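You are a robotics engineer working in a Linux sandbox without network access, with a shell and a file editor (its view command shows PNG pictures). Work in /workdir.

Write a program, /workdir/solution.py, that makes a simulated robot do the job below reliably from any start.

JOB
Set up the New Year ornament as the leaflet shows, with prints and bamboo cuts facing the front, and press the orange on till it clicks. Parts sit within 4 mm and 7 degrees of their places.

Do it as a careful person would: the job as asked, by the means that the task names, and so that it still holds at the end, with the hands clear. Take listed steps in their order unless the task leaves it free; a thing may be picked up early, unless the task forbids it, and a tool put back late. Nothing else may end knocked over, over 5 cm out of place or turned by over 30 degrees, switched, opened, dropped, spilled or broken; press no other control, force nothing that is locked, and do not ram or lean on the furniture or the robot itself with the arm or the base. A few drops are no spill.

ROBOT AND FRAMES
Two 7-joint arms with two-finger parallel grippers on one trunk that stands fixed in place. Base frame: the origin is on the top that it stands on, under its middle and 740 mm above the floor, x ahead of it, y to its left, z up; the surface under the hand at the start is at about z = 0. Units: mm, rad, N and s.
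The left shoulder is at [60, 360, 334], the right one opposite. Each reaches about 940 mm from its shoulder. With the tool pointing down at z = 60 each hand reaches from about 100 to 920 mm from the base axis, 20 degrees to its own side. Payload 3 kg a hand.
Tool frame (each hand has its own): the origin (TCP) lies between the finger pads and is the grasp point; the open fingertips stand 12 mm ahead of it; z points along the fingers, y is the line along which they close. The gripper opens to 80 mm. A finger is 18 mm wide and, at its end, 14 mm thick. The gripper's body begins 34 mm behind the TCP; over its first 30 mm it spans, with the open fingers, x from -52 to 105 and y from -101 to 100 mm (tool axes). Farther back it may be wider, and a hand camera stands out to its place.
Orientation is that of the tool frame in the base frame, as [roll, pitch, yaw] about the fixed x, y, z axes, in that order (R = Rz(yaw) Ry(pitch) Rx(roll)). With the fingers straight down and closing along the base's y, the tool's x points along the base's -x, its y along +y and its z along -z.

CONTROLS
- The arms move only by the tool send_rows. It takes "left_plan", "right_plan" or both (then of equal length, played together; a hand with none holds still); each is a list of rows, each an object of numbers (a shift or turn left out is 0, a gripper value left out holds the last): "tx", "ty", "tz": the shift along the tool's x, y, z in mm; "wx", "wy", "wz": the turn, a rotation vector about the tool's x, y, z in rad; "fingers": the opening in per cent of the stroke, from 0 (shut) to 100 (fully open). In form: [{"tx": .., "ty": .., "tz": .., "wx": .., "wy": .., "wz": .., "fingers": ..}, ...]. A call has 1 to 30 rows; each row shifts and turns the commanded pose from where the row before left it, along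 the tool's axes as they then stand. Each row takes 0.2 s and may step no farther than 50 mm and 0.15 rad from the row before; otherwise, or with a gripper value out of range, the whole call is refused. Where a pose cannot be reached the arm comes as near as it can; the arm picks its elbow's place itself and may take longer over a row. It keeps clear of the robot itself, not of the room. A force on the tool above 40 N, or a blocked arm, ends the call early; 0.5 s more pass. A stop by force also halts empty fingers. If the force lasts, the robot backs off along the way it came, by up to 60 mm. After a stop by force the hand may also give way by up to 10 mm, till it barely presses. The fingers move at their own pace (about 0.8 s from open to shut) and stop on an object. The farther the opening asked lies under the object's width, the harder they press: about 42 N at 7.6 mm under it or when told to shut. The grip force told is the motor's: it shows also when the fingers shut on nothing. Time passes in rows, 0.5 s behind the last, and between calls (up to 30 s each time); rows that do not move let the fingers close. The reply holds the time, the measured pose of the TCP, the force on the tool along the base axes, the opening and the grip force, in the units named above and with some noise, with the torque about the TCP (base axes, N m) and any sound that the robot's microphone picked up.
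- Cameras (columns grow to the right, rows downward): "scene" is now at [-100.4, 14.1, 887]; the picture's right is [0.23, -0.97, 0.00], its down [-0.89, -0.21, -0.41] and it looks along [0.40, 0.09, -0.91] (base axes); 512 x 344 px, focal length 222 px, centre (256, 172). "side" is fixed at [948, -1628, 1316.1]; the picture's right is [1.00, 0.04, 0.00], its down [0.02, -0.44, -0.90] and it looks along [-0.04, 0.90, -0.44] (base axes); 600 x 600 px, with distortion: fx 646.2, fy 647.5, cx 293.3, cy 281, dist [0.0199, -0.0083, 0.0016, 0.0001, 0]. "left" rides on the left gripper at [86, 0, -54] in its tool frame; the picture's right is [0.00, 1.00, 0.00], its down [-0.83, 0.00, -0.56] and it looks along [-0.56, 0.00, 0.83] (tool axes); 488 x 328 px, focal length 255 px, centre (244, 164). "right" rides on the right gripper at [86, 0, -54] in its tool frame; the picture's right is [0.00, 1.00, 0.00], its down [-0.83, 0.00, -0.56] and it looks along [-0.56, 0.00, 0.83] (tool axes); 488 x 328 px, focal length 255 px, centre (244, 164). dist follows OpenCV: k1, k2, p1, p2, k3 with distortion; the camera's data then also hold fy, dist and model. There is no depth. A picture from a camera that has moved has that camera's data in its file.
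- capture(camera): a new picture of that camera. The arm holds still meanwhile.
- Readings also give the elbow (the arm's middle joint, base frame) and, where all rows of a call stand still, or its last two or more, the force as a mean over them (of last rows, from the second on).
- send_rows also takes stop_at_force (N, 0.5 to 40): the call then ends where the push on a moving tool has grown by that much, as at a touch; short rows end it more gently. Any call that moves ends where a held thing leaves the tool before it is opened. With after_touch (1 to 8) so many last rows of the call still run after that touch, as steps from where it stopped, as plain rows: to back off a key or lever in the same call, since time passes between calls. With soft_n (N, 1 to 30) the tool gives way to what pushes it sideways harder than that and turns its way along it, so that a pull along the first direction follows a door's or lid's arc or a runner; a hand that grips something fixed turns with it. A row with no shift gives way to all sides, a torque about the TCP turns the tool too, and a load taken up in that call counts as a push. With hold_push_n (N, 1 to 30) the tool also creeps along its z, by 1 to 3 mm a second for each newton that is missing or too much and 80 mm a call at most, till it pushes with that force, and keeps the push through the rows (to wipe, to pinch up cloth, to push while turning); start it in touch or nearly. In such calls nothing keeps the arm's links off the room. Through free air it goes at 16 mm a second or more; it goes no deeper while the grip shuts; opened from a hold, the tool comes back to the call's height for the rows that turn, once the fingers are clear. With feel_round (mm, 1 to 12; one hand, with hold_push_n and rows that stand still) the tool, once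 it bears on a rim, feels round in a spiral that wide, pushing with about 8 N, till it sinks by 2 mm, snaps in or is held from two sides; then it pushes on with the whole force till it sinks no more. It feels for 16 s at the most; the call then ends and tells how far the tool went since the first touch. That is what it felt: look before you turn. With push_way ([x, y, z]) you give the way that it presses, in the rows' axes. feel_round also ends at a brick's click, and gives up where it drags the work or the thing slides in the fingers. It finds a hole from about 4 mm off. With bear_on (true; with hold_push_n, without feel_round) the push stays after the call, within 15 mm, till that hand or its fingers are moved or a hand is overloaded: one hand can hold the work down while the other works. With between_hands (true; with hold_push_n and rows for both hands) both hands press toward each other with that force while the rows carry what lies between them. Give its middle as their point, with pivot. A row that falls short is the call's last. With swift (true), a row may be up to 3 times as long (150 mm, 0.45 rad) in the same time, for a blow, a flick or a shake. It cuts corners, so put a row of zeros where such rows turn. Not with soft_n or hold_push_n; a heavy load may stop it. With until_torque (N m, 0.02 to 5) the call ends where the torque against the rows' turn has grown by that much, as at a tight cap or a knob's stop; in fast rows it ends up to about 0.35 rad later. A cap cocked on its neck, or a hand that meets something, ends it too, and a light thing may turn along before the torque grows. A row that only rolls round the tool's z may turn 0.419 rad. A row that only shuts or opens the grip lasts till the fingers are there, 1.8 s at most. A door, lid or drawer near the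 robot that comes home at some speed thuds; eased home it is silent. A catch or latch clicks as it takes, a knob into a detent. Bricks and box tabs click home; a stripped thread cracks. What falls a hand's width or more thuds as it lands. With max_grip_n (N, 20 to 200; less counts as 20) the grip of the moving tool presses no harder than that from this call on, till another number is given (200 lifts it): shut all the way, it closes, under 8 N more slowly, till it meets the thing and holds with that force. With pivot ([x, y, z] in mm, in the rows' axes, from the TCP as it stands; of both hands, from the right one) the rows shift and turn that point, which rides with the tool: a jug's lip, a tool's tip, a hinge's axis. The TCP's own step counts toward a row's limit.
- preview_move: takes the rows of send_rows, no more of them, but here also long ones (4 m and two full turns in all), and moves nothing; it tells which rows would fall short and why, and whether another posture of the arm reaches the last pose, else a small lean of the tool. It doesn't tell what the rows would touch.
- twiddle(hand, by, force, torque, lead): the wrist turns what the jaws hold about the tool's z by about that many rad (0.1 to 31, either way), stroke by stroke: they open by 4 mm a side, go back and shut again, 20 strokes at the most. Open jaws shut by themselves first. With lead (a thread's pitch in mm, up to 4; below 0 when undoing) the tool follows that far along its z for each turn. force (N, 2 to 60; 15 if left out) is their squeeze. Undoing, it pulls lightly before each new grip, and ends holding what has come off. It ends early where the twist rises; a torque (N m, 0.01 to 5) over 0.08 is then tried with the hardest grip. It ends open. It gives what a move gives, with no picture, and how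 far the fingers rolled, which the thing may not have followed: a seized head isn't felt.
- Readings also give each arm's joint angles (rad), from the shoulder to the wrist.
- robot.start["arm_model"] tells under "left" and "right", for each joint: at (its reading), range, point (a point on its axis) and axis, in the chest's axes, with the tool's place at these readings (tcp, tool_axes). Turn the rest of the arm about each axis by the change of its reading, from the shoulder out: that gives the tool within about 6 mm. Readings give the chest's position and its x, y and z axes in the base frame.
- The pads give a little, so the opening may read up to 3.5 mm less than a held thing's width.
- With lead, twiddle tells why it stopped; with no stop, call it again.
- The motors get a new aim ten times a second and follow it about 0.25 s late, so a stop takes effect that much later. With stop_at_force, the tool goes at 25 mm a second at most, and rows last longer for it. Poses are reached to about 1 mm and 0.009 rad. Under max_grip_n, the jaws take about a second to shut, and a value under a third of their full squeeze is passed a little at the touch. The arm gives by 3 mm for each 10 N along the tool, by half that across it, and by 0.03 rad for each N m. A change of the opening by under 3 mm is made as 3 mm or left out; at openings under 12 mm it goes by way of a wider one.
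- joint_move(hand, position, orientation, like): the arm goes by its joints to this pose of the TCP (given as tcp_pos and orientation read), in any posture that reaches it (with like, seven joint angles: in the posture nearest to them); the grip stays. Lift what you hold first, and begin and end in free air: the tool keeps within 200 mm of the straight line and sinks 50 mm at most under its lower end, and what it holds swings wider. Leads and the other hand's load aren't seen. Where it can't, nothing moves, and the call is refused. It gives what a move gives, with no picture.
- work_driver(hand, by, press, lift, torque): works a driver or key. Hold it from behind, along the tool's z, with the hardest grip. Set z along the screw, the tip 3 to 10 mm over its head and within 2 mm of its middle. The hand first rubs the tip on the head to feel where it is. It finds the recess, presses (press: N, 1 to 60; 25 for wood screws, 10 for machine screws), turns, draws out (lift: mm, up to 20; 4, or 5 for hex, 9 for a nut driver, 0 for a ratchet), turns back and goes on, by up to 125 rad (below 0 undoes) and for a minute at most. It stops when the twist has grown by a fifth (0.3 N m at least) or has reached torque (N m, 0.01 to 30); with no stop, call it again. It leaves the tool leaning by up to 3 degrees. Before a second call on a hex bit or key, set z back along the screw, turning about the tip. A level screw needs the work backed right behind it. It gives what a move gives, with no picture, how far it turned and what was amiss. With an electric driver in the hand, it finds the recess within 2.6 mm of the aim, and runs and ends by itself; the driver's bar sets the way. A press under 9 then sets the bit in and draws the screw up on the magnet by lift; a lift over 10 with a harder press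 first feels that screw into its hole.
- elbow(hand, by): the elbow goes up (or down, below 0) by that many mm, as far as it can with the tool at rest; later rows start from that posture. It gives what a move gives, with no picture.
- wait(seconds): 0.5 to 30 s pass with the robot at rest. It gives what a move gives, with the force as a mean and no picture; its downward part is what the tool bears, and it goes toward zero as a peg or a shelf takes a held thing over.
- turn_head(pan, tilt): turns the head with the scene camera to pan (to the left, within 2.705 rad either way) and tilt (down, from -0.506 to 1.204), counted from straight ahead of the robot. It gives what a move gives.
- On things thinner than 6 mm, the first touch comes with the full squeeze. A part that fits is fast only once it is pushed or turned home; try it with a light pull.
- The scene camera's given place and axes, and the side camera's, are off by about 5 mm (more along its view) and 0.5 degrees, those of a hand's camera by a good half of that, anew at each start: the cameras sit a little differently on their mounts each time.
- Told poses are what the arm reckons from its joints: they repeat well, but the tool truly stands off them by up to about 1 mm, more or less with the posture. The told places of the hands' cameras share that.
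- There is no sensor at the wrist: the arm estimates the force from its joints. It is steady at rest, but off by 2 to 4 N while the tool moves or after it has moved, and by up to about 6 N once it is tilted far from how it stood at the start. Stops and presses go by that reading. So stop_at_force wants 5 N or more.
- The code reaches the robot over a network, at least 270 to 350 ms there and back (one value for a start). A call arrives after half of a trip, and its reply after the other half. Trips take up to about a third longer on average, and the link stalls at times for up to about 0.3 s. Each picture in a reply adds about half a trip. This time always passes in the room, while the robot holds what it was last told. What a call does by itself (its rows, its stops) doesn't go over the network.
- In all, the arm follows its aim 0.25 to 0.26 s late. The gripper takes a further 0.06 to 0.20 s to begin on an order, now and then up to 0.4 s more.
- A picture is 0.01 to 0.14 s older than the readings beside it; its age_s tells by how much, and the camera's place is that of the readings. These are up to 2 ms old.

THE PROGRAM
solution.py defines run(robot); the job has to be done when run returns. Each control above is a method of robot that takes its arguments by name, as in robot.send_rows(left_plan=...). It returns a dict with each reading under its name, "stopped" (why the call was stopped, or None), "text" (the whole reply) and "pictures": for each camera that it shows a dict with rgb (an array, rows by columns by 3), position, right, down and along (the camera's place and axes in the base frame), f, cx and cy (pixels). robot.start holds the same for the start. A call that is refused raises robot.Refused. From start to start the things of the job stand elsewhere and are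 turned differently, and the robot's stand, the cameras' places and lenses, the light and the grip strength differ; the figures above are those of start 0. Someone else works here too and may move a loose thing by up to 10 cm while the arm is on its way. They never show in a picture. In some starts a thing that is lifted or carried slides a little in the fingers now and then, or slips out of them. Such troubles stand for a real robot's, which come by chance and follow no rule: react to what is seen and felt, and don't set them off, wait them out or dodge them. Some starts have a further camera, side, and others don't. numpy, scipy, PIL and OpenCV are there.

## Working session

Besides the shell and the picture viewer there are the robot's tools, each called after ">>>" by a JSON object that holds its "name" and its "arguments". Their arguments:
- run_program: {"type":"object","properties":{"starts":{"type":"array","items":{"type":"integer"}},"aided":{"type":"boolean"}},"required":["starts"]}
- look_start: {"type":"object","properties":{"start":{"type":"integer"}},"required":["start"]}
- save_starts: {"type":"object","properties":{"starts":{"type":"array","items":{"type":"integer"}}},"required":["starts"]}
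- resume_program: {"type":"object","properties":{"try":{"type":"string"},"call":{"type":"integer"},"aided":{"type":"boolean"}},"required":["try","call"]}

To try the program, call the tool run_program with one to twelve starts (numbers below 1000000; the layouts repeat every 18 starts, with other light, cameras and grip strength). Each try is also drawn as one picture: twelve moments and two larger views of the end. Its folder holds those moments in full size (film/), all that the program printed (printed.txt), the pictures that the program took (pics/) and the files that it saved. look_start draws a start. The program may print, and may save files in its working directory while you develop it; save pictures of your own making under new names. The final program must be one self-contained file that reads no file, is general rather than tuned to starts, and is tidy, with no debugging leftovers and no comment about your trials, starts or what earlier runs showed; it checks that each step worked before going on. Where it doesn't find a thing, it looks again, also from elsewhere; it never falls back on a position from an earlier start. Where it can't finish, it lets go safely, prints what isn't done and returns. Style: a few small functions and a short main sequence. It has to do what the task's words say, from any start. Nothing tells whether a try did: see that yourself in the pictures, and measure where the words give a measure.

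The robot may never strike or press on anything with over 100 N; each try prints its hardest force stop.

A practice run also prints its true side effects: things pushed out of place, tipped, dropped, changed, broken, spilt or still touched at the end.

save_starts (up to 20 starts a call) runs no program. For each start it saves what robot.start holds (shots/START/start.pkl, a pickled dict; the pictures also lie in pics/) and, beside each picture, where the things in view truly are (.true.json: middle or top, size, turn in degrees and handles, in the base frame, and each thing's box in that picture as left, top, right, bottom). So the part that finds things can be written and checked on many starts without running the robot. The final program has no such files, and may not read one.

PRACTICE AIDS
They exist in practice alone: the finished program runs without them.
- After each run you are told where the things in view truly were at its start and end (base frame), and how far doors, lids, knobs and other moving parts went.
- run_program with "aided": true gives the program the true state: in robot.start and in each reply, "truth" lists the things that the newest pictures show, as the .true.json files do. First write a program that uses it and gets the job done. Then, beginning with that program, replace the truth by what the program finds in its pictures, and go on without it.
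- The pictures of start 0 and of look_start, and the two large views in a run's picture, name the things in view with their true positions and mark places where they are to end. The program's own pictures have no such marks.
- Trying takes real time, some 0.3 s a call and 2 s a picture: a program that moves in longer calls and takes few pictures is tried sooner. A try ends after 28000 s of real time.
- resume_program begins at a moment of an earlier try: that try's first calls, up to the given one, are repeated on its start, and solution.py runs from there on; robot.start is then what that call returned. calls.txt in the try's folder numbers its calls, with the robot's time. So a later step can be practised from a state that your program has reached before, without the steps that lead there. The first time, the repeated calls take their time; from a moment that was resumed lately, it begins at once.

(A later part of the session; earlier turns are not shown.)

```bash
cd /workdir && cat src/d_vision.py src/g_find.py
```

```text
# ---------------------------------------------------------------- pictures

def tint(rgb):
    """Brightness and two hues, in units of their usual scatter."""
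    r, g, b = np.moveaxis(np.log(np.maximum(np.float32(rgb), 0) + 14), -1, 0)
    hues = 4 * np.arcsinh(7.5 * (r - g) - 0.67), 3.5 * np.arcsinh(5.3 * b - 2.65 * (r + g) + 1.33)
    return np.stack([1.6 * (r + g + b), *hues], -1)


def agreement(a, b):
    """Log likelihood that two tints are of one colour."""
    return np.maximum(-dot(a - b, a - b) / 2, -4)


class Shot:
    """A picture from a hand's camera, with the robot's balls as they then stood and the table's edges."""

    def __init__(self, arm, picture, robot_balls, table):
        self.arm, self.stance, self.balls, self.table = arm, arm.stance, robot_balls, table
        self.f, self.centre = picture['f'], np.array([picture['cx'], picture['cy']]) - 0.5
        self.image = cv2.GaussianBlur(picture['rgb'].astype(np.float32), (0, 0), 0.5)
        self.size = np.array(self.image.shape[1::-1])

    def balance(self):
        """Scales the colours so that the table looks the same in every camera and light."""
        self.image /= self.arm.gain
        self.tint = tint(self.image)

    def exposed(self, colours):
        """Colours as this camera can show them."""
        return np.minimum(colours, 253 / self.arm.gain)

    def pad_colour(self):
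        """The colour of the open fingers' pads, which stay dark where the table is overexposed."""
        pads = grid((7, 9, 11), (-49, -47, -45, 45, 47, 49), (3, 5, 7))
        u, v = self.pixels(apply(inv(self.arm.mount.T), pads)).astype(int).T
        return np.median(self.image[v, u], 0)

    def camera(self):
        return self.stance.T @ self.arm.mount.T

    def view(self, thing):
        return inv(self.camera()) @ thing.world()

    def pixels(self, points):
        return points[..., :2] / np.maximum(points[..., 2:], 1) * self.f + self.centre

    def rays(self, pixels):
        return np.c_[(pixels - self.centre) / self.f, np.ones(len(pixels))]

    def within(self, pixels):
        return ((pixels > 3) & (pixels < self.size - 4)).all(-1)

    def trace(self, rays, things):
        """Depth and colour of what each ray meets; NaN where the colour is not known."""
        camera, along = self.camera(), unit(rays)
        depth = -camera[2, 3] / np.minimum(rays @ camera[2, :3], -1e-3)
        spot = apply(camera, rays * depth[:, None])
        colour = np.where(on_table(self.table, spot)[:, None], TABLE, np.nan)
        for thing in things:
            view, shape = self.view(thing), thing.shape
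            near = np.flatnonzero(norm(np.cross(along, apply(view, shape.middle))) < shape.radius)
            if len(near):
                faces = apply(view, shape.faces.reshape(-1, 3)).reshape(-1, 3, 3)
                front = np.flatnonzero(dot(shape.normals @ view[:3, :3].T, faces[:, 0]) < -1e-3)
                which, nearness = cast(faces[front], rays[near])
                hit = nearness * depth[near] > 1
                depth[near[hit]], colour[near[hit]] = 1 / nearness[hit], shape.lit(thing.world(), front[which[hit]])
        spheres = carried(inv(camera), self.balls)
        spheres = spheres[(norm(spheres[:, :3]) > spheres[:, 3] + 30) & (spheres[:, 2] > 0)].astype(np.float32)
        ahead = along.astype(np.float32) @ spheres[:, :3].T
        inside = (spheres[:, 3] + 1.5) ** 2 - dot(spheres[:, :3], spheres[:, :3]) + ahead ** 2
        robot = np.where((inside > 0) & (ahead > 0), ahead - np.sqrt(abs(inside)), np.inf).min(1) * along[:, 2]
        colour[robot < depth] = np.nan
        return np.minimum(depth, robot), colour

    def outline(self, thing, things):
        """Points on the edges that a thing should show, their directions, and the colour steps across them."""
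        view, shape = self.view(thing), thing.shape
        ends = apply(view, shape.ends.reshape(-1, 3)).reshape(-1, 2, 3)
        facing = dot(shape.sides @ view[:3, :3].T, ends.mean(1)[:, None]) < 0
        edges = np.flatnonzero(facing.any(1) & shape.marked | (facing[:, 0] != facing[:, 1]))
        lengths = norm(ends[edges, 1] - ends[edges, 0]) / np.maximum(ends[edges, :, 2].mean(1), 80) * self.f
        run, step = np.r_[0, np.cumsum(lengths)], max(2, lengths.sum() / 1200)
        marks = np.arange(step / 2, run[-1], step)
        k = np.searchsorted(run, marks) - 1
        first, way = shape.ends[edges[k], 0], np.diff(shape.ends[edges[k]], axis=1)[:, 0]
        points, way = first + way * ((marks - run[k]) / lengths[k])[:, None], unit(way)
        seen, pixels, normals = self.project(thing, points, way)
        keep = self.within(pixels) & (seen[:, 2] > 25)
        points, way, seen, pixels, normals = (a[keep] for a in (points, way, seen, pixels, normals))
        depth, colour = self.trace(self.rays(np.vstack([pixels + k * normals for k in (0, -0.7, 0.7)])), things)
        keep, (_, before, after) = np.split(depth, 3)[0] > seen[:, 2] - 0.6, np.split(self.exposed(colour), 3)
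        return points[keep], way[keep], (after - before)[keep]

    def project(self, thing, points, way):
        """Edge points in the camera's frame, their pixels, and the edges' normals in the picture."""
        view = self.view(thing)
        seen, pixels = apply(view, points), self.pixels(apply(view, points))
        return seen, pixels, unit(self.pixels(apply(view, points + 0.1 * way)) - pixels) @ [[0, -1], [1, 0]]

    def seek(self, pixels, normals, steps, reach, lenience=0.45):
        """How far along each normal the picture has an edge, and how clearly (0 to 1).

        An edge with other colours than expected, as beside a shadow, counts by the share `lenience`."""
        s, rows = np.arange(-np.ceil(reach) - 1, np.ceil(reach) + 1.1, 0.5), np.arange(len(pixels))
        line, side = pixels[:, None] + normals[:, None] * s[:, None], (normals @ [[0, 1], [-1, 0]])[:, None]
        profile = sum(cv2.remap(self.image, np.float32(line + k * side), None, cv2.INTER_CUBIC) for k in (-1, 0, 1)) / 3
        slope, s = profile[:, 2:] - profile[:, :-2], s[2:-2]
        expected = np.maximum(dot(slope, unit(steps)[:, None]), lenience * norm(slope))
        answer = np.where(norm(steps)[:, None] > 45, expected, norm(slope))
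        left, middle, right = answer[:, :-2], answer[:, 1:-1], answer[:, 2:]
        peaks = np.where((middle >= left) & (middle > right), middle, 0) * np.exp(-(s / reach) ** 2 / 2)
        best = peaks.argmax(1)
        a, b, c, strength = left[rows, best], middle[rows, best], right[rows, best], peaks[rows, best]
        offset = s[best] + np.clip((a - c) / np.minimum(a - 2 * b + c, -1e-6), -1, 1) / 4
        return offset, np.clip(strength / 25, 0, 1) * (strength > 4)

    def edge_match(self, thing, things, poses):
        """For each pose near the thing's present one, how well its edges would lie on those in the picture."""
        points, way, steps = (a[::2] for a in self.outline(thing, things))
        if not len(points):
            return np.zeros(len(poses))
        normals, soft = self.project(thing, points, way)[2], cv2.GaussianBlur(self.image, (0, 0), 1.2)
        pixels = self.pixels(apply(inv(self.camera()) @ poses, points))
        before, after = (cv2.remap(soft, np.float32(pixels + k * normals), None, cv2.INTER_LINEAR) for k in (-1.5, 1.5))
        answer = np.where(norm(steps) > 45, dot(after - before, unit(steps)), norm(after - before) / 2)
        return (np.clip(answer, 0, 25) * self.within(pixels)).sum(1) / (len(points) + 40)

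    def bare_table(self):
        """The points of the table's plane that nothing of the robot hides, and their colours."""
        pixels = grid(*(range(8, n - 8, 6) for n in self.size))
        depth, colour = self.trace(self.rays(pixels), [])
        free = ~np.isnan(colour[:, 0])
        u, v = pixels[free].astype(int).T
        return apply(self.camera(), self.rays(pixels[free]) * depth[free, None]), cv2.blur(self.image, (7, 7))[v, u]

    def set_backdrop(self, things):
        """Notes for each pixel how near the known things are, and how well they explain its colour."""
        columns, rows = self.size // 4
        depth, colour = self.trace(self.rays(grid(range(rows), range(columns))[:, ::-1] * 4 + 1.5), things)
        self.depth, colour = (cv2.resize(np.float32(a).reshape(rows, columns, -1), tuple(self.size.tolist()),
                                         interpolation=cv2.INTER_NEAREST) for a in (depth, colour))
        fits = [agreement(self.tint, tint(self.exposed(colour * k))) - abs(k - 1) for k in (1.15, 1, 0.8, 0.62)]
        self.explained = np.nan_to_num(np.max(fits, 0), nan=-0.5)

    def strangeness(self, points):
        """How badly the backdrop explains the pixels around the points (0 to 4); NaN where they are out of view."""
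        seen = apply(inv(self.camera()), points)
        pixels = self.pixels(seen)
        u, v = np.clip(pixels, 0, self.size - 1).astype(int).T
        in_view = self.within(pixels) & (seen[:, 2] > 25) & (seen[:, 2] < self.depth[v, u] + 6)
        return np.where(in_view, -cv2.blur(self.explained, (9, 9))[v, u], np.nan)

    def likeness(self, kind, poses, dots):
        """For each pose, how much better the thing explains the colours than the backdrop, and its area in view."""
        shape, views = kind.shape, np.float32(inv(self.camera()) @ poses)
        score, area = np.zeros((2, len(poses)))
        middle = apply(views, shape.middle)
        which = np.flatnonzero((abs(middle[:, :2]) < middle[:, 2:] * self.size / 2 / self.f + shape.radius).all(1))
        normals = shape.normals[shape.dot_faces[:dots]]
        expected = tint(self.exposed(shape.lit(poses[0], shape.dot_faces[:dots])))
        for part in np.array_split(which, len(which) * dots // 200000 + 1):
            eyes, points = inv(views[part])[:, :3, 3], apply(views[part], np.float32(shape.dots[:dots]))
            pixels, depth = self.pixels(points), np.maximum(points[..., 2], 60)
            u, v = np.moveaxis(np.clip(pixels + 0.5, 0, self.size - 1).astype(int), -1, 0)
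            shown = shape.shown[((eyes - shape.middle) @ shape.SIDES.T).argmax(1), :dots] & self.within(pixels)
            shown &= (depth > 60) & (depth < self.depth[v, u] + 6)
            facing = np.maximum(eyes @ normals.T - dot(normals, shape.dots[:dots]), 0)
            facing *= facing > 0.2 * depth  # a glancing view shows reflections
            weight = shown * facing * shape.area / dots * self.f ** 2 / (depth * depth * depth)
            gain = agreement(self.tint[v, u], expected) - self.explained[v, u]
            score[part], area[part] = (weight * gain).sum(1), weight.sum(1)
        return score, area


def on_table(table, points):
    return (points[:, :2] @ table[:, :2].T + table[:, 2] < 0).all(1)


def leeway(shift, turn, lift=None, tilt=None):
    """How far a fit may move a node (one sigma, in mm and degrees), along and about its own axes."""
    lift, tilt = lift or shift, tilt or turn
    return np.array([shift, shift, lift, tilt * DEG, tilt * DEG, turn * DEG])


def fit(shots, subjects, things, loose, reaches=(4, 3, 2, 1.5, 1.5)):
    """Adjusts the loose nodes (node: leeway) till the subjects' edges lie on those in the pictures."""
    nodes, outlines = list(loose), {}
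    before, sigma = [inv(node.T) for node in nodes], np.concatenate(list(loose.values()))
    for turn, reach in enumerate(reaches):
        slopes, offsets, weights = [np.zeros((0, len(sigma)))], [[]], [[]]
        for shot, thing in itertools.product(shots, subjects):
            if turn == 0 or reaches[turn - 1] > 3:
                outlines[shot, thing] = shot.outline(thing, things)
            points, way, steps = outlines[shot, thing]
            if not len(points):
                continue
            seen, pixels, normals = shot.project(thing, points, way)
            offset, weight = shot.seek(pixels, normals, steps, reach)
            pull = np.c_[normals, -dot(normals, seen[:, :2]) / seen[:, 2]] * shot.f / seen[:, 2:]
            slope = np.zeros((len(points), len(nodes), 6))
            for sign, chain in ((1, thing.chain()), (-1, (shot.stance, shot.arm.mount))):
                T = inv(shot.camera())
                for node in chain:
                    T = T @ node.T
                    if node in loose:
                        levers = np.cross(seen - T[:3, 3], pull)
                        slope[:, nodes.index(node)] += sign * np.c_[pull @ T[:3, :3], levers @ T[:3, :3]]
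            slopes.append(slope.reshape(len(points), -1))
            offsets.append(offset)
            weights.append(weight * 80 / (80 + weight.sum()))  # a mesh's flaws are common to all its points
        J, offset, weight = map(np.concatenate, (slopes, offsets, weights))
        moved, change = np.concatenate([twist(T @ node.T) for T, node in zip(before, nodes)]), np.zeros(len(sigma))
        for scale in reach / np.array([1.5, 2, 3, 4, 4]):
            W = J.T * weight / (1 + ((offset - J @ change) / scale) ** 2)
            change = np.linalg.solve(W @ J + np.diag(sigma ** -2), W @ offset - moved / sigma ** 2)
        for node, step in zip(nodes, change.reshape(-1, 2, 3)):
            node.T = node.T @ pose(*step)


def support(shots, subjects, things):
    """The share of the subjects' strong edges that the pictures show within a pixel, and their number."""
    found = expected = 0
    for shot, thing in itertools.product(shots, subjects):
        points, way, steps = shot.outline(thing, things)
        strong = norm(steps) > 45
        if strong.any():
            _, pixels, normals = shot.project(thing, points[strong], way[strong])
            offset, weight = shot.seek(pixels, normals, steps[strong], 1.5, lenience=0)
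            found, expected = found + ((abs(offset) < 1) & (weight > 0.2)).sum(), expected + strong.sum()
    return found / max(expected, 1), expected
# ---------------------------------------------------------------- finding the things

ON_TABLE = leeway(10, 15, lift=0.05, tilt=0.02)
CLEAR = 0.88  # the merit from which a thing counts as seen
EVERYWHERE = np.array([[20, -700], [800, 740]])


def likeness(shots, kind, poses, dots=1500):
    return sum(np.array(shot.likeness(kind, poses, dots)) for shot in shots)


def merit(shots, thing, things):
    """How well the pictures bear a thing out, by its edges and, less, by its colours."""
    (score,), (area,) = likeness(shots, thing.kind, thing.world()[None])
    share, count = support(shots, [thing], things)
    return share * count / (count + 15) + min(score / (area + 50), 2) / 4


def peaks(poses, scores, count, distance, angle):
    """The best poses that differ from each other."""
    best = []
    for k in np.argsort(-scores)[:2000]:
        near = norm(poses[best, :3, 3] - poses[k, :3, 3]) < distance
        if not (near & (poses[best, :3, 0] @ poses[k, :3, 0] > np.cos(angle))).any() and len(best) < count:
            best.append(k)
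    return poses[best]


def climb(shots, kind, poses, moves):
    """Takes each pose to where the colours match best, by ever smaller shares of the moves (twists)."""
    moves = np.vstack([np.zeros(6), moves, -moves]) * [1, 1, 1, 1, 1, kind.period > 0]
    poses, scores = poses.copy(), np.zeros(len(poses))
    for scale, dots in ((0.6, 500), (0.3, 1000), (0.12, 1500)):
        steps, moving = pose(*np.split(moves * scale, 2, 1)), np.arange(len(poses))
        for _ in range(8):
            near = poses[moving, None] @ steps
            found = likeness(shots, kind, near.reshape(-1, 4, 4), dots)[0].reshape(len(near), -1)
            poses[moving], scores[moving] = near[np.arange(len(near)), found.argmax(1)], found.max(1)
            moving = moving[found.argmax(1) > 0]
            if not len(moving):
                break
    return poses, scores


def level_moves(step, degrees):
    return np.diag([step, step, 0, 0, 0, degrees * DEG])[[0, 1, 5]]


def candidates(shots, kind, things, area):
    """The likeliest poses of a thing between two corners of the table."""
    corners, blocks = kind.shape.corners, MAST + [b for thing in things for b in thing.blocks()]
    step, wide = np.clip(kind.shape.radius / 5, 5, 20), np.ptp(corners[:, :2], axis=0).max() > 50
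    spots = grid(*(np.arange(low, high, step) for low, high in area.T), [max(corners[:, 2].min(), 0) + 8])
    spots = spots[(np.nansum([shot.strangeness(spots) - 0.8 for shot in shots], 0) > 0) & on_table(shots[0].table, spots)]
    borne = clearance(balls(0, spots - 10 * Z)[:, None], blocks) < 0
    spots = spots[borne & (clearance(balls(5, spots)[:, None], blocks, -np.inf) > 0)]
    if not len(spots):
        return []
    poses = flat(*spots.T[:2], 0, kind.yaws[:None if wide else 1, None]).reshape(-1, 4, 4)
    poses = peaks(poses, likeness(shots, kind, poses, 60 + int(kind.shape.radius))[0], 10, 4 * step, 40 * DEG)
    return peaks(*climb(shots, kind, poses, level_moves(step, 15)), 3, kind.shape.radius, np.pi)


def settle(shots, thing, things):
    """Turns a standing thing to where it fits the pictures best. Gives its merit."""
    kind, tried = thing.kind, []
    poses, scores = climb(shots, kind, flat(*thing.world()[:3, 3], kind.yaws), level_moves(4, 8))
    starts = peaks(poses, scores, 4, np.inf, min(kind.period / 6, 25) * DEG)
    for T, reaches in [(T, (4, 2.5, 1.5)) for T in starts] + [(starts[0], (12, 8, 6, 4, 2.5, 1.5))]:
        thing.attach(thing.parent, T)
        fit(shots, [thing], things, {thing: ON_TABLE}, reaches)
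        tried.append((merit(shots, thing, things), thing.T))
    best, thing.T = max(tried, key=lambda pair: pair[0])
    return best


def locate(shots, kinds, things, area):
    """The best match for a thing in any of these guises, besides the known things: its merit and its pose."""
    for shot in shots:
        shot.set_backdrop(things)
    best = 0, None
    for kind in kinds:
        for T in candidates(shots, kind, things, area):
            thing = Thing(kind, T)
            best = max(best, (settle(shots, thing, things + [thing]), thing.T @ kind.origin), key=lambda pair: pair[0])
            if best[0] > 1 and kind is kinds[0]:
                return best
    return best


def find(cell, shots, kinds, things, near=None):
    """The pose of a thing on the table. Where the pictures don't show it clearly, the hands look again."""
    needed = {LEAFLET.name: 0.6, BOARD.name: 0.75, HOLDER.name: 0.8}.get(kinds[0].name, CLEAR)
    area = EVERYWHERE if near is None else near[:2] + np.array([[-200], [200]])
    spots, fresh = [near] * 3 * (near is not None) + list(grid((220, 500), (-450, -150, 150, 450), [0])), list(shots[-2:])
    while True:
        score, T = locate(shots, kinds, things, area) if shots else (0, None)
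        LOG('find %s %.2f %s' % (kinds[0].name, score, T is not None and T[:3, 2:].T), cell, None, None)
        if score > needed:
            return T
        if not spots:
            raise Trouble(f'the {kinds[0].name} is nowhere to be seen')
        spot, way = spots.pop(0), unit(np.r_[DICE.normal(size=2), 0])
        area = area if spot is near else EVERYWHERE
        fresh += cell.look(spot, (400, 470), (15, 30), lambda towards: 3 * towards @ way)
        if score > needed - 0.3:
            fresh += cell.look(T[:3, 3], (250, 330, 450), (15, 35), lambda towards: -3 * towards @ way)
        shots = fresh[-4:]


def seen(cell, shots, thing):
    """The merit of a thing where it is believed to be. All the others become the pictures' backdrop."""
    for shot in shots:
        shot.set_backdrop([other for other in cell.things if other is not thing])
    return merit(shots, thing, cell.things)


def best_fit(cell, shots, thing, base, guesses):
    """Fits a part and its base from each guess (pose, leeways). The first holds unless another is clearly better."""
    common = {shot.stance: leeway(0.7, 0.1) for shot in shots} | {base: leeway(0.3, 0.3, 0.01, 0.01)}
    common[base.chain()[0]] = leeway(1.5, 0.7, 0.01, 0.01)
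    seen(cell, shots, thing)
    before, merits, results = {node: node.T for node in [*common, *thing.chain()]}, [], []
    for T, loose in guesses:
        for node in before:
            node.T = T if node is thing else before[node]
        fit(shots, [thing, *base.chain()], cell.things, common | loose, (6, 4, 3, 2, 1.5, 1.5))
        merits.append(merit(shots, thing, cell.things))
        results.append({node: node.T for node in before})
    LOG('guesses %s' % np.round(np.array(merits) * 100), cell, None, None)
    best = np.argmax([merits[0] + 0.1, *merits[1:]])
    for node, T in results[best].items():
        node.T = T
    return merits[best]


def measure(cell, shots, thing):
    """Fits a part that has been let go; a flat one may lean in its slot. Gives its merit."""
    guesses = [(thing.T @ pose(Y * lean / 3, X * lean * DEG), {thing: leeway(1.5, 3, tilt=1.5)})
               for lean in ((0, -3, 3) if thing.kind in SLOTS else (0,))]
    return best_fit(cell, shots, thing, thing.parent or cell.board, guesses)


def two_views(cell, thing, distances):
    """Pictures of a thing's place from its front and from another side."""
    spot = thing.centre()
    shots = cell.look(spot, distances, (15, 30), lambda towards: 3 * towards @ thing.world()[:3, 1], subjects=[thing])
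    way = sum(unit((shot.camera()[:3, 3] - spot) * [1, 1, 0]) for shot in shots) + 0 * X
    return shots + cell.look(spot, distances, (25, 40), lambda towards: 3 * (towards @ way) ** 2, subjects=[thing])


def shifted(cell, shots, base):
    """Whether the pictures show that the board or the holder is no longer where it was."""
    share, count = support(shots, [base], cell.things)
    return count > 100 and share < 0.25


def find_again(cell, thing, doubtful=None):
    """Looks for a thing that was moved or has fallen. What it bears comes along, the doubtful part only perhaps."""
    for _ in range(2 * bool(thing.parent)):
        shots = two_views(cell, thing, (200, 260, 340))
        if measure(cell, shots, thing) > 0.55:
            return
        if shifted(cell, shots, thing.chain()[0]):
            find_again(cell, thing.chain()[0], thing)
    group = [thing] + [other for other in cell.things if thing in other.chain()[:-1]]
    rests = [flat()]
    if thing not in (cell.board, cell.holder):
        rests = [flat(z=z) @ rest for z in (0, BOARD_TOP) for rest in (flat(), *thing.kind.rests)]
    guises = [joined([(part.kind, rest @ inv(thing.world()) @ part.world()) for part in group if part is not left_out])
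              for left_out in dict.fromkeys([None, doubtful]) for rest in rests]
    others, near = [other for other in cell.things if other not in group], thing.centre() * [1, 1, 0]
    thing.attach(None, find(cell, two_views(cell, thing, (350, 420)), guises, others, near))
    shots = two_views(cell, thing, (220, 280, 340))
    fit(shots, group, cell.things, {thing: ON_TABLE if thing.upright() else leeway(3, 15, tilt=3)})
    LOG('found again', cell, thing, shots)


def study(cell, thing):
    """Makes out from close by which way a standing thing faces."""
    shots = []
    for _ in range(4):
        spot = thing.centre()
        shots += cell.look(spot, (190, 230, 270), (40, 50), lambda way: 4 * way @ thing.world()[:3, 1], subjects=[thing])
        if not shots or seen(cell, shots, thing) < 0.2 or settle(shots, thing, cell.things) < 0.7:
            raise Lost(thing)
        LOG('study', cell, thing, shots)
        if min(unit((shot.camera()[:3, 3] - spot) * [1, 1, 0]) @ thing.world()[:3, 1] for shot in shots) < -0.5:
            return


def learn_table(cell, shots):
    """Takes each camera's colour balance and the table's outline from the first pictures."""
    top = []
    for arm in cell.arms:
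        points, colours = map(np.vstack, zip(*[shot.bare_table() for shot in shots if shot.arm is arm]))
        table = np.median(colours[(points[:, 0] > 50) & (abs(points[:, 1]) < 450)], 0)
        pads = np.median([shot.pad_colour() for shot in shots if shot.arm is arm], 0)
        arm.gain = np.float32(table / TABLE if table.max() < 248 else pads / PAD)
        top.append(points[agreement(tint(colours / arm.gain), tint(table / arm.gain)) > -1, :2])
    cells, counts = np.unique(np.vstack(top) // 30, axis=0, return_counts=True)
    cell.table = ConvexHull(cells[counts > 2] * 30 + 15).equations
    for shot in shots:
        shot.balance()
        shot.table = cell.table


def overview(cell):
    """Pictures of the whole table from high up."""
    shots, cell.floor = [], ABOVE_ALL
    for arm in cell.arms:
        arm.gain = np.ones(3, np.float32)
        cell.grip(arm, 80)
        cell.reach(arm, flat(z=max(0, 380 - arm.aim[2, 3])) @ arm.aim)
    for arm in cell.arms:
        cell.park(arm)
    for arm in cell.arms:
        side = np.sign(arm.points[0, 1])
        for x, y in ((180, 100), (330, 500), (540, 300), (440, -60)):
            shots += cell.look([x, side * y, 0], (470, 520), (0, 15, 30), lambda towards: -8 * towards[:, 2], [arm])
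        cell.park(arm)
    if len({shot.arm for shot in shots}) < 2:
        raise Trouble('a hand gets no view of the table')
    learn_table(cell, shots)
    return shots


def calibrate(cell, board, shots):
    """Finds how the cameras sit on the hands, from views of the board all round. Adds these to the shots."""
    for arm in cell.arms:
        ways = np.zeros((1, 3))
        for tilt in (0, 40, 40, 50):
            for shot in cell.look(board.T[:3, 3], (250, 290), [tilt], lambda w: 3 * np.maximum(w @ ways.T, 0).sum(1), [arm]):
                shots.append(shot)
                ways = np.vstack([ways, unit((shot.camera() - board.T)[:3, 3] * [1, 1, 0]) * (tilt > 0)])
        cell.park(arm)
    loose = {board: leeway(4, 2, 0.05, 0.02), **{arm.mount: leeway(4, 0.5) for arm in cell.arms}}
    fit(shots, [board], cell.things, loose, (5, 4, 3, 2))
    fit(shots, [board], cell.things, loose | {shot.stance: leeway(0.3, 0.05) for shot in shots}, (2, 1.5, 1.5))


def survey(cell):
    """Finds every thing on the table."""
    things = cell.things = []
    shots = overview(cell)
    board = cell.board = Thing(BOARD, find(cell, shots, [BOARD], things))
    things.append(board)
    loose = {board: leeway(8, 3, 0.05, 0.02), **{arm.mount: leeway(4, 0.5) for arm in cell.arms}}
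    fit(shots, [board], things, loose, (6, 4, 3, 2, 1.5))
    holder = cell.holder = Thing(HOLDER, find(cell, shots, [joined([(HOLDER, flat()), *SLOTS.items()])], things))
    things += [holder] + [Thing(kind, T, holder) for kind, T in SLOTS.items()]
    things.append(Thing(LEAFLET, find(cell, shots, [LEAFLET], things)))
    cell.floor = FREE_AIR
    calibrate(cell, board, shots)
    fit(shots, things[1:5], things, {holder: ON_TABLE})
    for kind in (TRAY, FOOT, LARGE, SMALL, FRUIT, BAMBOO, BAMBOO, BARREL, TUB, TUB):
        things.append(Thing(kind, find(cell, shots, [kind], things)))
    LOG('survey', cell, None, [])
```

```bash
cd /workdir && cat src/e_arm.py src/f_motion.py
```

```text
# ---------------------------------------------------------------- the arms' geometry

def balls(radius, centres):
    return np.c_[centres, np.broadcast_to(radius, len(centres))]


def carried(T, spheres):
    """The balls (x, y, z, radius) as carried by each pose."""
    centres = apply(T, spheres[:, :3])
    return np.concatenate([centres, np.broadcast_to(spheres[:, 3:], centres.shape[:-1] + (1,))], -1)


def gap(some, others):
    """Least distance between two sets of balls."""
    between = norm(some[..., :, None, :3] - others[..., None, :, :3])
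    return (between - some[..., :, None, 3] - others[..., None, :, 3]).min((-1, -2))


ROUGH_HAND = np.vstack([balls(42, grid([0], [-75, -38, 0, 38, 75], [-68])),
                        balls(24, grid([0], [-45, -15, 15, 45], [-12])),
                        balls(28, [[90, 0, -65], [50, 0, -80], [-38, 0, -62]]),
                        balls(50, [[0, 0, -130], [0, 45, -130]])])
HAND_BODY = np.vstack([balls(12, grid([-12, 12], np.linspace(-95, 95, 15), [-42])),
                       balls(27, grid([0], np.linspace(-84, 82, 10), [-62])),
                       balls(33, grid([0], np.linspace(-78, 76, 7), [-88])),
                       balls(13, grid([-43], [-9, 9], [-53, -71])),
                       balls(14, grid([82, 99], [-6, 6], [-57, -73])),
                       balls(12, [[40, 0, -87], [55, 0, -81], [70, 0, -76]]),
                       balls(48, [[0, 0, -130], [0, 0, -165]]), balls(34, [[0, 62, -132]])])
FINGER = np.vstack([balls(4.5, grid([-4.7, 0, 4.7], np.linspace(inner, outer, 2 + (outer > 14)), [z]))
                    for z, inner, outer in ((7.7, 4.5, 9.5), (2, 4.5, 10.5), (-4, 5.5, 13), (-10, 9, 16),
                                            (-16, 11, 19), (-23, 10, 22), (-30, 7, 22))])


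def finger_balls(tools, openings):
    return np.concatenate([carried(tools @ flat(yaw=yaw) @ flat(y=openings / 2), FINGER) for yaw in (0, np.pi)], -2)


def swing(axis, u, v):
    """The angle about the axis that takes u towards v."""
    return np.arctan2(dot(np.cross(u, v), axis), dot(u, v) - dot(u, axis) * dot(v, axis))


def swing_twice(a, b, u, v, branch):
    """The angles about two square axes that take u to v, turning about b first."""
    middle = (dot(v, a)[..., None] * a + dot(u, b)[..., None] * b
              + (branch * np.sqrt(dot(u, u) - dot(v, a) ** 2 - dot(u, b) ** 2))[..., None] * np.cross(a, b))
    return swing(a, middle, v), swing(b, u, middle)


class Linkage:
    """The joints of one arm, with balls for its links."""

    def __init__(self, start, side):
        model = start['arm_model'][side]
        chest = frame(np.transpose(start['chest axes']), start['chest position'])
        self.at, (self.low, self.high) = np.array(model['at']), np.transpose(model['range'])
        self.whim = np.zeros(7)  # a liking for some postures, drawn anew so that a second try goes another way
        self.points, self.axes = apply(chest, np.array(model['point'])), unit(model['axis'] @ chest[:3, :3].T)
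        self.tool_at = chest @ frame(Rotation.from_matrix(np.transpose(model['tool_axes'])).as_matrix(), model['tcp'])
        (shoulder, _, upper, elbow, wrist, _, flange), a = self.points, self.axes
        back, up = a[4] * np.sign(a[4] @ (elbow - wrist)), -self.tool_at[:3, 2]
        inward = -a[5] * np.sign(shoulder[1])
        self.link_balls = [
            (0, balls(66, [shoulder + 60 * a[1], shoulder - 60 * a[1]])),
            (1, balls(62, np.linspace(shoulder, upper, 5)[1:4])),
            (2, balls(66, [elbow + 50 * a[3], elbow - 50 * a[3]])),
            (4, balls(60, [wrist + 340 * back, wrist + 280 * back, wrist + 220 * back])),
            (4, balls([42, 42, 55], [wrist + k * back + j * inward for k, j in ((150, 60), (80, 85), (0, 70))])),
            (5, balls(54, [wrist, flange + 75 * up, flange + 140 * up]))]

    def turn(self, joint, by):
        axes = spin(self.axes[joint], by)
        return frame(axes, self.points[joint] - axes @ self.points[joint])

    def forward(self, q):
        """The tool's pose and the links' balls for joint angles."""
        links = list(itertools.accumulate((self.turn(j, q[..., j] - self.at[j]) for j in range(7)), np.matmul))
        return links[6] @ self.tool_at, np.concatenate([carried(links[j], b) for j, b in self.link_balls], -2)

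    @np.errstate(invalid='ignore')
    def postures(self, tools):
        """A fan of joint angles for each tool pose; NaN where one is out of range."""
        (shoulder, _, _, elbow, wrist, _, _), a = self.points, self.axes
        d7 = np.linspace(self.low[6] + 0.1, self.high[6] - 0.1, 48)[:, None, None] - self.at[6]
        G = (tools @ inv(self.tool_at))[..., None, None, None, :, :] @ self.turn(6, -d7)
        u, v, span = wrist - elbow, shoulder - elbow, apply(inv(G), shoulder) - wrist
        d4 = swing(a[3], u, v) - np.arccos((u @ u + v @ v - dot(span, span)) / (2 * norm(u) * norm(v)))
        both = np.array([1, -1])
        d5, d6 = swing_twice(a[4], a[5], span, apply(self.turn(3, -d4), shoulder) - wrist, both[:, None])
        R = G[..., :3, :3] @ spin(a[5], -d6) @ spin(a[4], -d5) @ spin(a[3], -d4)
        d1, d2 = swing_twice(a[0], a[1], a[2], R @ a[2], both)
        d3 = swing(a[2], a[3], spin(a[1], -d2) @ spin(a[0], -d1) @ R @ a[3])
        q = np.stack(np.broadcast_arrays(d1, d2, d3, d4, d5, d6, d7), -1) + self.at
        q = ((q - self.low) % (2 * np.pi) + self.low).reshape(tools.shape[:-2] + (-1, 7))
        q[~((q > self.low + 0.05) & (q < self.high - 0.05)).all(-1)] = np.nan
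        return q

    def strain(self, q):
        """How awkward a posture is."""
        room = np.minimum(q - self.low, self.high - q)
        return np.exp(-room / 0.2).sum(-1) * 2 + q ** 2 @ [0.03, 0, 0.12, 0, 0.06, 0, 0] + (q - self.at) @ self.whim
# ---------------------------------------------------------------- moving

FREE_AIR = 90  # the arms travel above this, over any loose part wherever it may be
ABOVE_ALL = 280  # and above this while the tall things are not yet found
MARGIN = 18
GLARE = 1.45  # the gain above which a camera no longer shows pale things
PARKED = np.array([-1.5, -0.4, 0, 1.9, 0, 1.5, -0.8])
JOINT_WEIGHTS = np.array([1, 1, 0.8, 1, 0.6, 0.6, 0.3])
MAST = [drum(58, 0, 60), block(96, 32, 0, 110, flat(-20)), drum(40, 0, 680, pose((-10, 0, 100), (0, -0.19, 0))),
        drum(110, 740, 980, flat(-120))]


class Arm(Linkage):
    """An arm's readings, its camera, and what it holds."""

    def __init__(self, start, side):
        super().__init__(start, side)
        self.side, self.slip, self.load, self.span, self.refused = side, Node(), None, 0, []
        self.note(start)
        picture = start['pictures'][side]
        axes = Rotation.from_matrix(np.transpose([picture[k] for k in ('right', 'down', 'along')])).as_matrix()
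        self.mount = Node(inv(self.tool) @ frame(axes, picture['position']))
        self.aim, self.gain = self.tool, np.ones(3, np.float32)
        base = flat(*self.points[0, :2])
        self.base = [drum(104, 0, 180, base), drum(85, 0, 280, base), block(110, 110, 0, 80, base @ flat(-70), 60)]

    def note(self, reply):
        """Takes up the readings. `tool` is where the joints put the tool, `stance` where the pictures do."""
        def read(name):
            return np.array(reply[f'{self.side}_{name}'])
        self.tool = frame(Rotation.from_euler('xyz', read('orientation')).as_matrix(), read('tcp_pos'))
        self.q, self.width, self.force = read('joint angles'), float(read('gripper_width')), read('wrist_force')
        self.stance = self.slip.parent = Node(self.tool)

    def reckoned(self, tool):
        """The reading at which the tool will truly have this pose, going by the last fit."""
        return self.tool @ inv(self.stance.T) @ tool

    def rough_hand(self):
        return np.vstack([ROUGH_HAND, carried(self.load.T, bulk(self.load))]) if self.load else ROUGH_HAND

    def rough_balls(self, q):
        tool, links = self.forward(q)
        return np.concatenate([links, carried(tool, self.rough_hand())], -2)


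def bulk(thing):
    """A few balls that cover a thing."""
    return balls(8, np.unique((np.vstack([thing.shape.corners, thing.shape.dots[:40]]) / 12).round(), axis=0) * 12)


class Cell:
    """The robot and the things known to stand around it."""

    def __init__(self, robot):
        self.robot, self.things, self.board, self.holder = robot, [], None, None
        self.floor, self.heard = ABOVE_ALL, ''
        self.table = ConvexHull(grid((-40, 800), (-740, 740))).equations
        self.arms = [Arm(robot.start, side) for side in ('left', 'right')]
        self.body = MAST + self.arms[0].base + self.arms[1].base  # with the berth that the robot gives itself

    def other(self, arm):
        return self.arms[arm is self.arms[0]]

    def call(self, control, **arguments):
        """Uses a control, and notices when a held thing has slipped out. Gives why it was stopped, if it was."""
        try:
            reply = getattr(self.robot, control)(**arguments)
        except self.robot.Refused as refusal:
            raise NoWay(f'{control} was refused: {refusal}') from None
        self.heard += str(reply.get('heard', ''))
        for arm in self.arms:
            arm.note(reply)
        for arm in self.arms:
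            if arm.load and (arm.width < 0.35 * arm.span or 'left the tool' in str(reply['stopped'])):
                thing, arm.load = arm.load, None
                thing.attach(None, flat(*arm.tool[:2, 3]))
                for each in self.arms:
                    each.aim = each.tool
                raise Lost(thing)
        return reply['stopped']

    def blocks(self, without=()):
        left_out = [*without, *(arm.load for arm in self.arms)]
        return [b for thing in self.things if thing not in left_out for b in thing.blocks()]

    def shoot(self, *arms):
        """Pictures from these hands, once they have come to rest."""
        self.call('wait', seconds=0.5)
        spheres = [part for a in self.arms
                   for part in (a.forward(a.q)[1], carried(a.tool, HAND_BODY), finger_balls(a.tool, a.width))]
        spheres += [balls(80, np.linspace(a.points[0] * [1, 1, 0], a.points[0], 5)) for a in self.arms]
        spheres = np.vstack([*spheres, balls(60, [[0, 0, 20], [0, 0, 90]])])
        shots = [Shot(arm, self.robot.capture(camera=arm.side)['pictures'][arm.side], spheres, self.table) for arm in arms]
        for shot in shots:
            shot.balance()
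        return shots

    def slide(self, arm, tool, step=40, **options):
        """Moves the tool in a straight line. Gives why it was stopped, if it was."""
        start, way = arm.aim, twist(inv(arm.aim) @ tool).reshape(2, 3)
        count, rows = int(max(norm(way) / (step, 0.1))) + 1, []
        for k in range(1, count + 1):
            row = twist(inv(arm.aim) @ start @ pose(*way * k / count))
            row = np.r_[row[:3].round(1), row[3:].round(3)]
            arm.aim = arm.aim @ pose(row[:3], row[3:])
            rows.append(dict(zip(('tx', 'ty', 'tz', 'wx', 'wy', 'wz'), row.tolist())))
        for k in range(0, count, 30):
            if stopped := self.call('send_rows', **{f'{arm.side}_plan': rows[k:k + 30]}, **options):
                arm.aim = start @ pose(*way * (apply(inv(start), arm.tool[:3, 3]) @ way[0]) / (way[0] @ way[0] + 1e-3))
                break
        if (apart(arm.aim, arm.tool) > (2.5, 0.03)).any():
            arm.aim = arm.tool
        return stopped

    def reach(self, arm, tool, step=40, **options):
        """Slides to a pose that nothing should keep the hand from."""
        for _ in range(2):
            if stopped := self.slide(arm, tool, step, **options):
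                raise Trouble(f'the {arm.side} hand was {stopped}')
            if (apart(tool, arm.tool) < (2.5, 0.03)).all():
                return
        raise NoWay(f'the {arm.side} hand fell short')

    def grip(self, arm, opening, **options):
        self.call('send_rows', **{f'{arm.side}_plan': [{'fingers': min(opening / 0.8, 100)}]}, **options)

    def room(self, arm, q, others=None):
        """How much more than the margins each posture keeps from everything; below 0 it is too near."""
        spheres, other = arm.rough_balls(q), self.other(arm)
        others = other.rough_balls(other.q) if others is None else others
        return np.minimum.reduce([clearance(spheres[..., 5:, :], self.blocks(), self.floor) - MARGIN,
                                  self.robot_room(spheres, others), *[150 * norm(q - p) - 30 for p in arm.refused]])

    def robot_room(self, spheres, others):
        """How far an arm's balls keep from the robot's body, the other arm's balls and the arm's own links."""
        own = np.minimum(gap(spheres[..., :5, :], spheres[..., 12:, :]), gap(spheres[..., 5:10, :], spheres[..., 16:, :]))
        body = clearance(spheres[..., 5:, :], self.body, -np.inf)
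        return np.minimum.reduce([body, gap(spheres, others) - 24, own - 8])

    def advance(self, arm, a, b):
        """How far the straight way from posture a to b is clear. From a tight spot it only must not get tighter."""
        along = np.linspace(a, b, int(norm((b - a) * JOINT_WEIGHTS) / 0.035) + 2)
        room = self.room(arm, along)
        blocked = np.flatnonzero(room < min(room[0] - 0.5, -3))
        return along[max(blocked[0] - 4, 0)] if len(blocked) else b

    def route(self, arm, goal):
        """Postures from here to the goal, with a clear straight way between each two. Ways grow from both ends."""
        trees, target = ([[arm.q]], [[goal]]), goal
        for turn in range(600):
            for tree in trees[::(-1) ** turn]:
                way = tree[norm((np.array([way[-1] for way in tree]) - target) * JOINT_WEIGHTS).argmin()]
                end = self.advance(arm, way[-1], target)
                tree.append(way + [end])
                met, target = end is target, end
            if met:
                return self.shorten(arm, trees[0][-1] + trees[1][-1][-2::-1])
            spread = min(0.15 + turn / 40, 1)
            target = arm.q + DICE.uniform(0.2, 0.8) * (goal - arm.q) + DICE.normal(0, 0.8 * spread, 7)
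            target += DICE.uniform(0, spread) * (PARKED - target) * [0, 1, 1, 1, 0.5, 0.5, 0]  # more upright
            target = np.clip(target, arm.low + 0.15, arm.high - 0.15)
        raise NoWay(f'the {arm.side} arm has no clear way')

    def shorten(self, arm, way):
        """Leaves out the postures that a way can do without."""
        for k in range(len(way) - 1, 1, -1):
            if self.advance(arm, way[0], way[k]) is way[k]:
                return way[:1] + self.shorten(arm, way[k:])
        return way[:1] + self.shorten(arm, way[1:]) if way else way

    def hop(self, arm, q, halvings=2):
        """One move by the joints. Where the robot refuses it, it is made in halves, and at last by rows."""
        tool = arm.forward(q)[0]
        try:
            stopped = self.call('joint_move', hand=arm.side, position=tool[:3, 3].tolist(), like=q.tolist(),
                                orientation=Rotation.from_matrix(tool[:3, :3]).as_euler('xyz').tolist())
        except NoWay:
            if halvings:
                self.hop(arm, (arm.q + q) / 2, halvings - 1)
                return self.hop(arm, q, halvings - 1)
            stopped = self.slide(arm, tool)
            if not stopped and abs((arm.q - q) * JOINT_WEIGHTS).max() > 0.25:
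                arm.refused = arm.refused[-5:] + [q]
                raise
        arm.aim = arm.tool if stopped or (apart(tool, arm.tool) > (2.5, 0.03)).any() else tool
        if stopped:
            raise Trouble(f'the {arm.side} arm was {stopped}')

    def travel(self, arm, goal):
        """Takes the arm through free air to these joint angles, in short moves."""
        if abs(goal - arm.q).max() < 0.03:
            return
        way = self.route(arm, goal)
        for a, b in zip(way, way[1:]):
            for q in np.linspace(a, b, int(abs((b - a) * JOINT_WEIGHTS).max() / 0.7) + 2)[1:]:
                self.hop(arm, q)

    def rise(self, arm):
        """Lifts the hand straight up into free air, gently at first."""
        height = min(headroom(self, arm.aim[None], arm.rough_hand())[0], 250)
        top = flat(z=height) @ arm.aim
        if height > 30:
            self.reach(arm, flat(z=25) @ arm.aim, step=7)
        if height > 0:
            self.reach(arm, top)

    def park(self, arm):
        if abs(arm.q - PARKED).max() > 0.3:
            self.travel(arm, PARKED)

    def make_way(self, arm):
        """Parks the other arm. Where this one is in its way, it leaves first."""
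        try:
            self.park(self.other(arm))
        except NoWay:
            self.park(arm)
            self.park(self.other(arm))

    def aim_camera(self, arms, spot, distances, tilts, dislike, subjects=(), others=None):
        """Takes one of the hands to where its camera has a free view of the spot. Gives that arm, or None."""
        heading, tilt, distance = grid(np.arange(0, 360, 20) * DEG, np.multiply(tilts, DEG), distances).T
        looking_down = frame([Y, X, -Z], np.outer(distance, Z))
        cameras = flat(*spot, heading) @ frame(spin(Y, -tilt), np.zeros(3)) @ looking_down
        towards = unit(cameras[:, :3, 3] - spot)
        sight = np.stack([balls(8, spot + towards * s) for s in np.linspace(45, min(distances) - 40, 16)], 1)
        hidden = clearance(sight, self.blocks(subjects) + MAST, -np.inf) < 0
        if others is not None:
            hidden |= gap(sight, others[others[:, 3] > 8]) < -8
        wish, options = 4 * hidden + distance / 200 + dislike(towards), []
        for arm in arms:
            Q = arm.postures(cameras @ inv(arm.mount.T))
            cost = np.nan_to_num(arm.strain(Q) / 2 + norm((Q - arm.q) * JOINT_WEIGHTS) / 6, nan=np.inf) + wish[:, None]
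            best = np.argsort(cost, 1)[:, :12:4]
            Q, cost = np.take_along_axis(Q, best[..., None], 1), np.take_along_axis(cost, best, 1)
            Q, cost = Q[cost < np.inf], cost[cost < np.inf] + 10 * (arm.gain.max() > GLARE)
            if len(Q):
                rooms = self.room(arm, Q, self.other(arm).rough_balls(PARKED) if others is None else others)
                options += [(c, arm, q) for c, q, room in zip(cost, Q, rooms) if room > 3]
        for _, arm, q in sorted(options, key=lambda option: option[0])[:12:3]:
            try:
                if others is None:
                    self.make_way(arm)
                self.travel(arm, q)
                return arm
            except NoWay as trouble:
                print(f'Trying another view, as {trouble}.')
        return None

    def look(self, spot, distances, tilts, dislike, arms=None, subjects=()):
        """A list with a picture of the spot, or without where no hand gets there."""
        arm = self.aim_camera(arms or self.arms, np.array(spot, float), distances, tilts, dislike, subjects)
        return self.shoot(arm) if arm else []


def headroom(cell, tools, hand):
    """How far each tool has to go up till the hand (balls) is in free air."""
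    spheres = carried(tools, hand)
    least = np.maximum(cell.floor + MARGIN + 4 - (spheres[..., 2] - spheres[..., 3]).min(-1), 0)
    height, blocks = np.full(len(tools), np.inf), cell.blocks()
    for more in range(0, 220, 20):
        low = np.flatnonzero(height == np.inf)
        free = low[clearance(spheres[low] + np.outer(least[low] + more, [0, 0, 1, 0])[:, None], blocks) > MARGIN + 3]
        height[free] = least[free] + more
    return height
```

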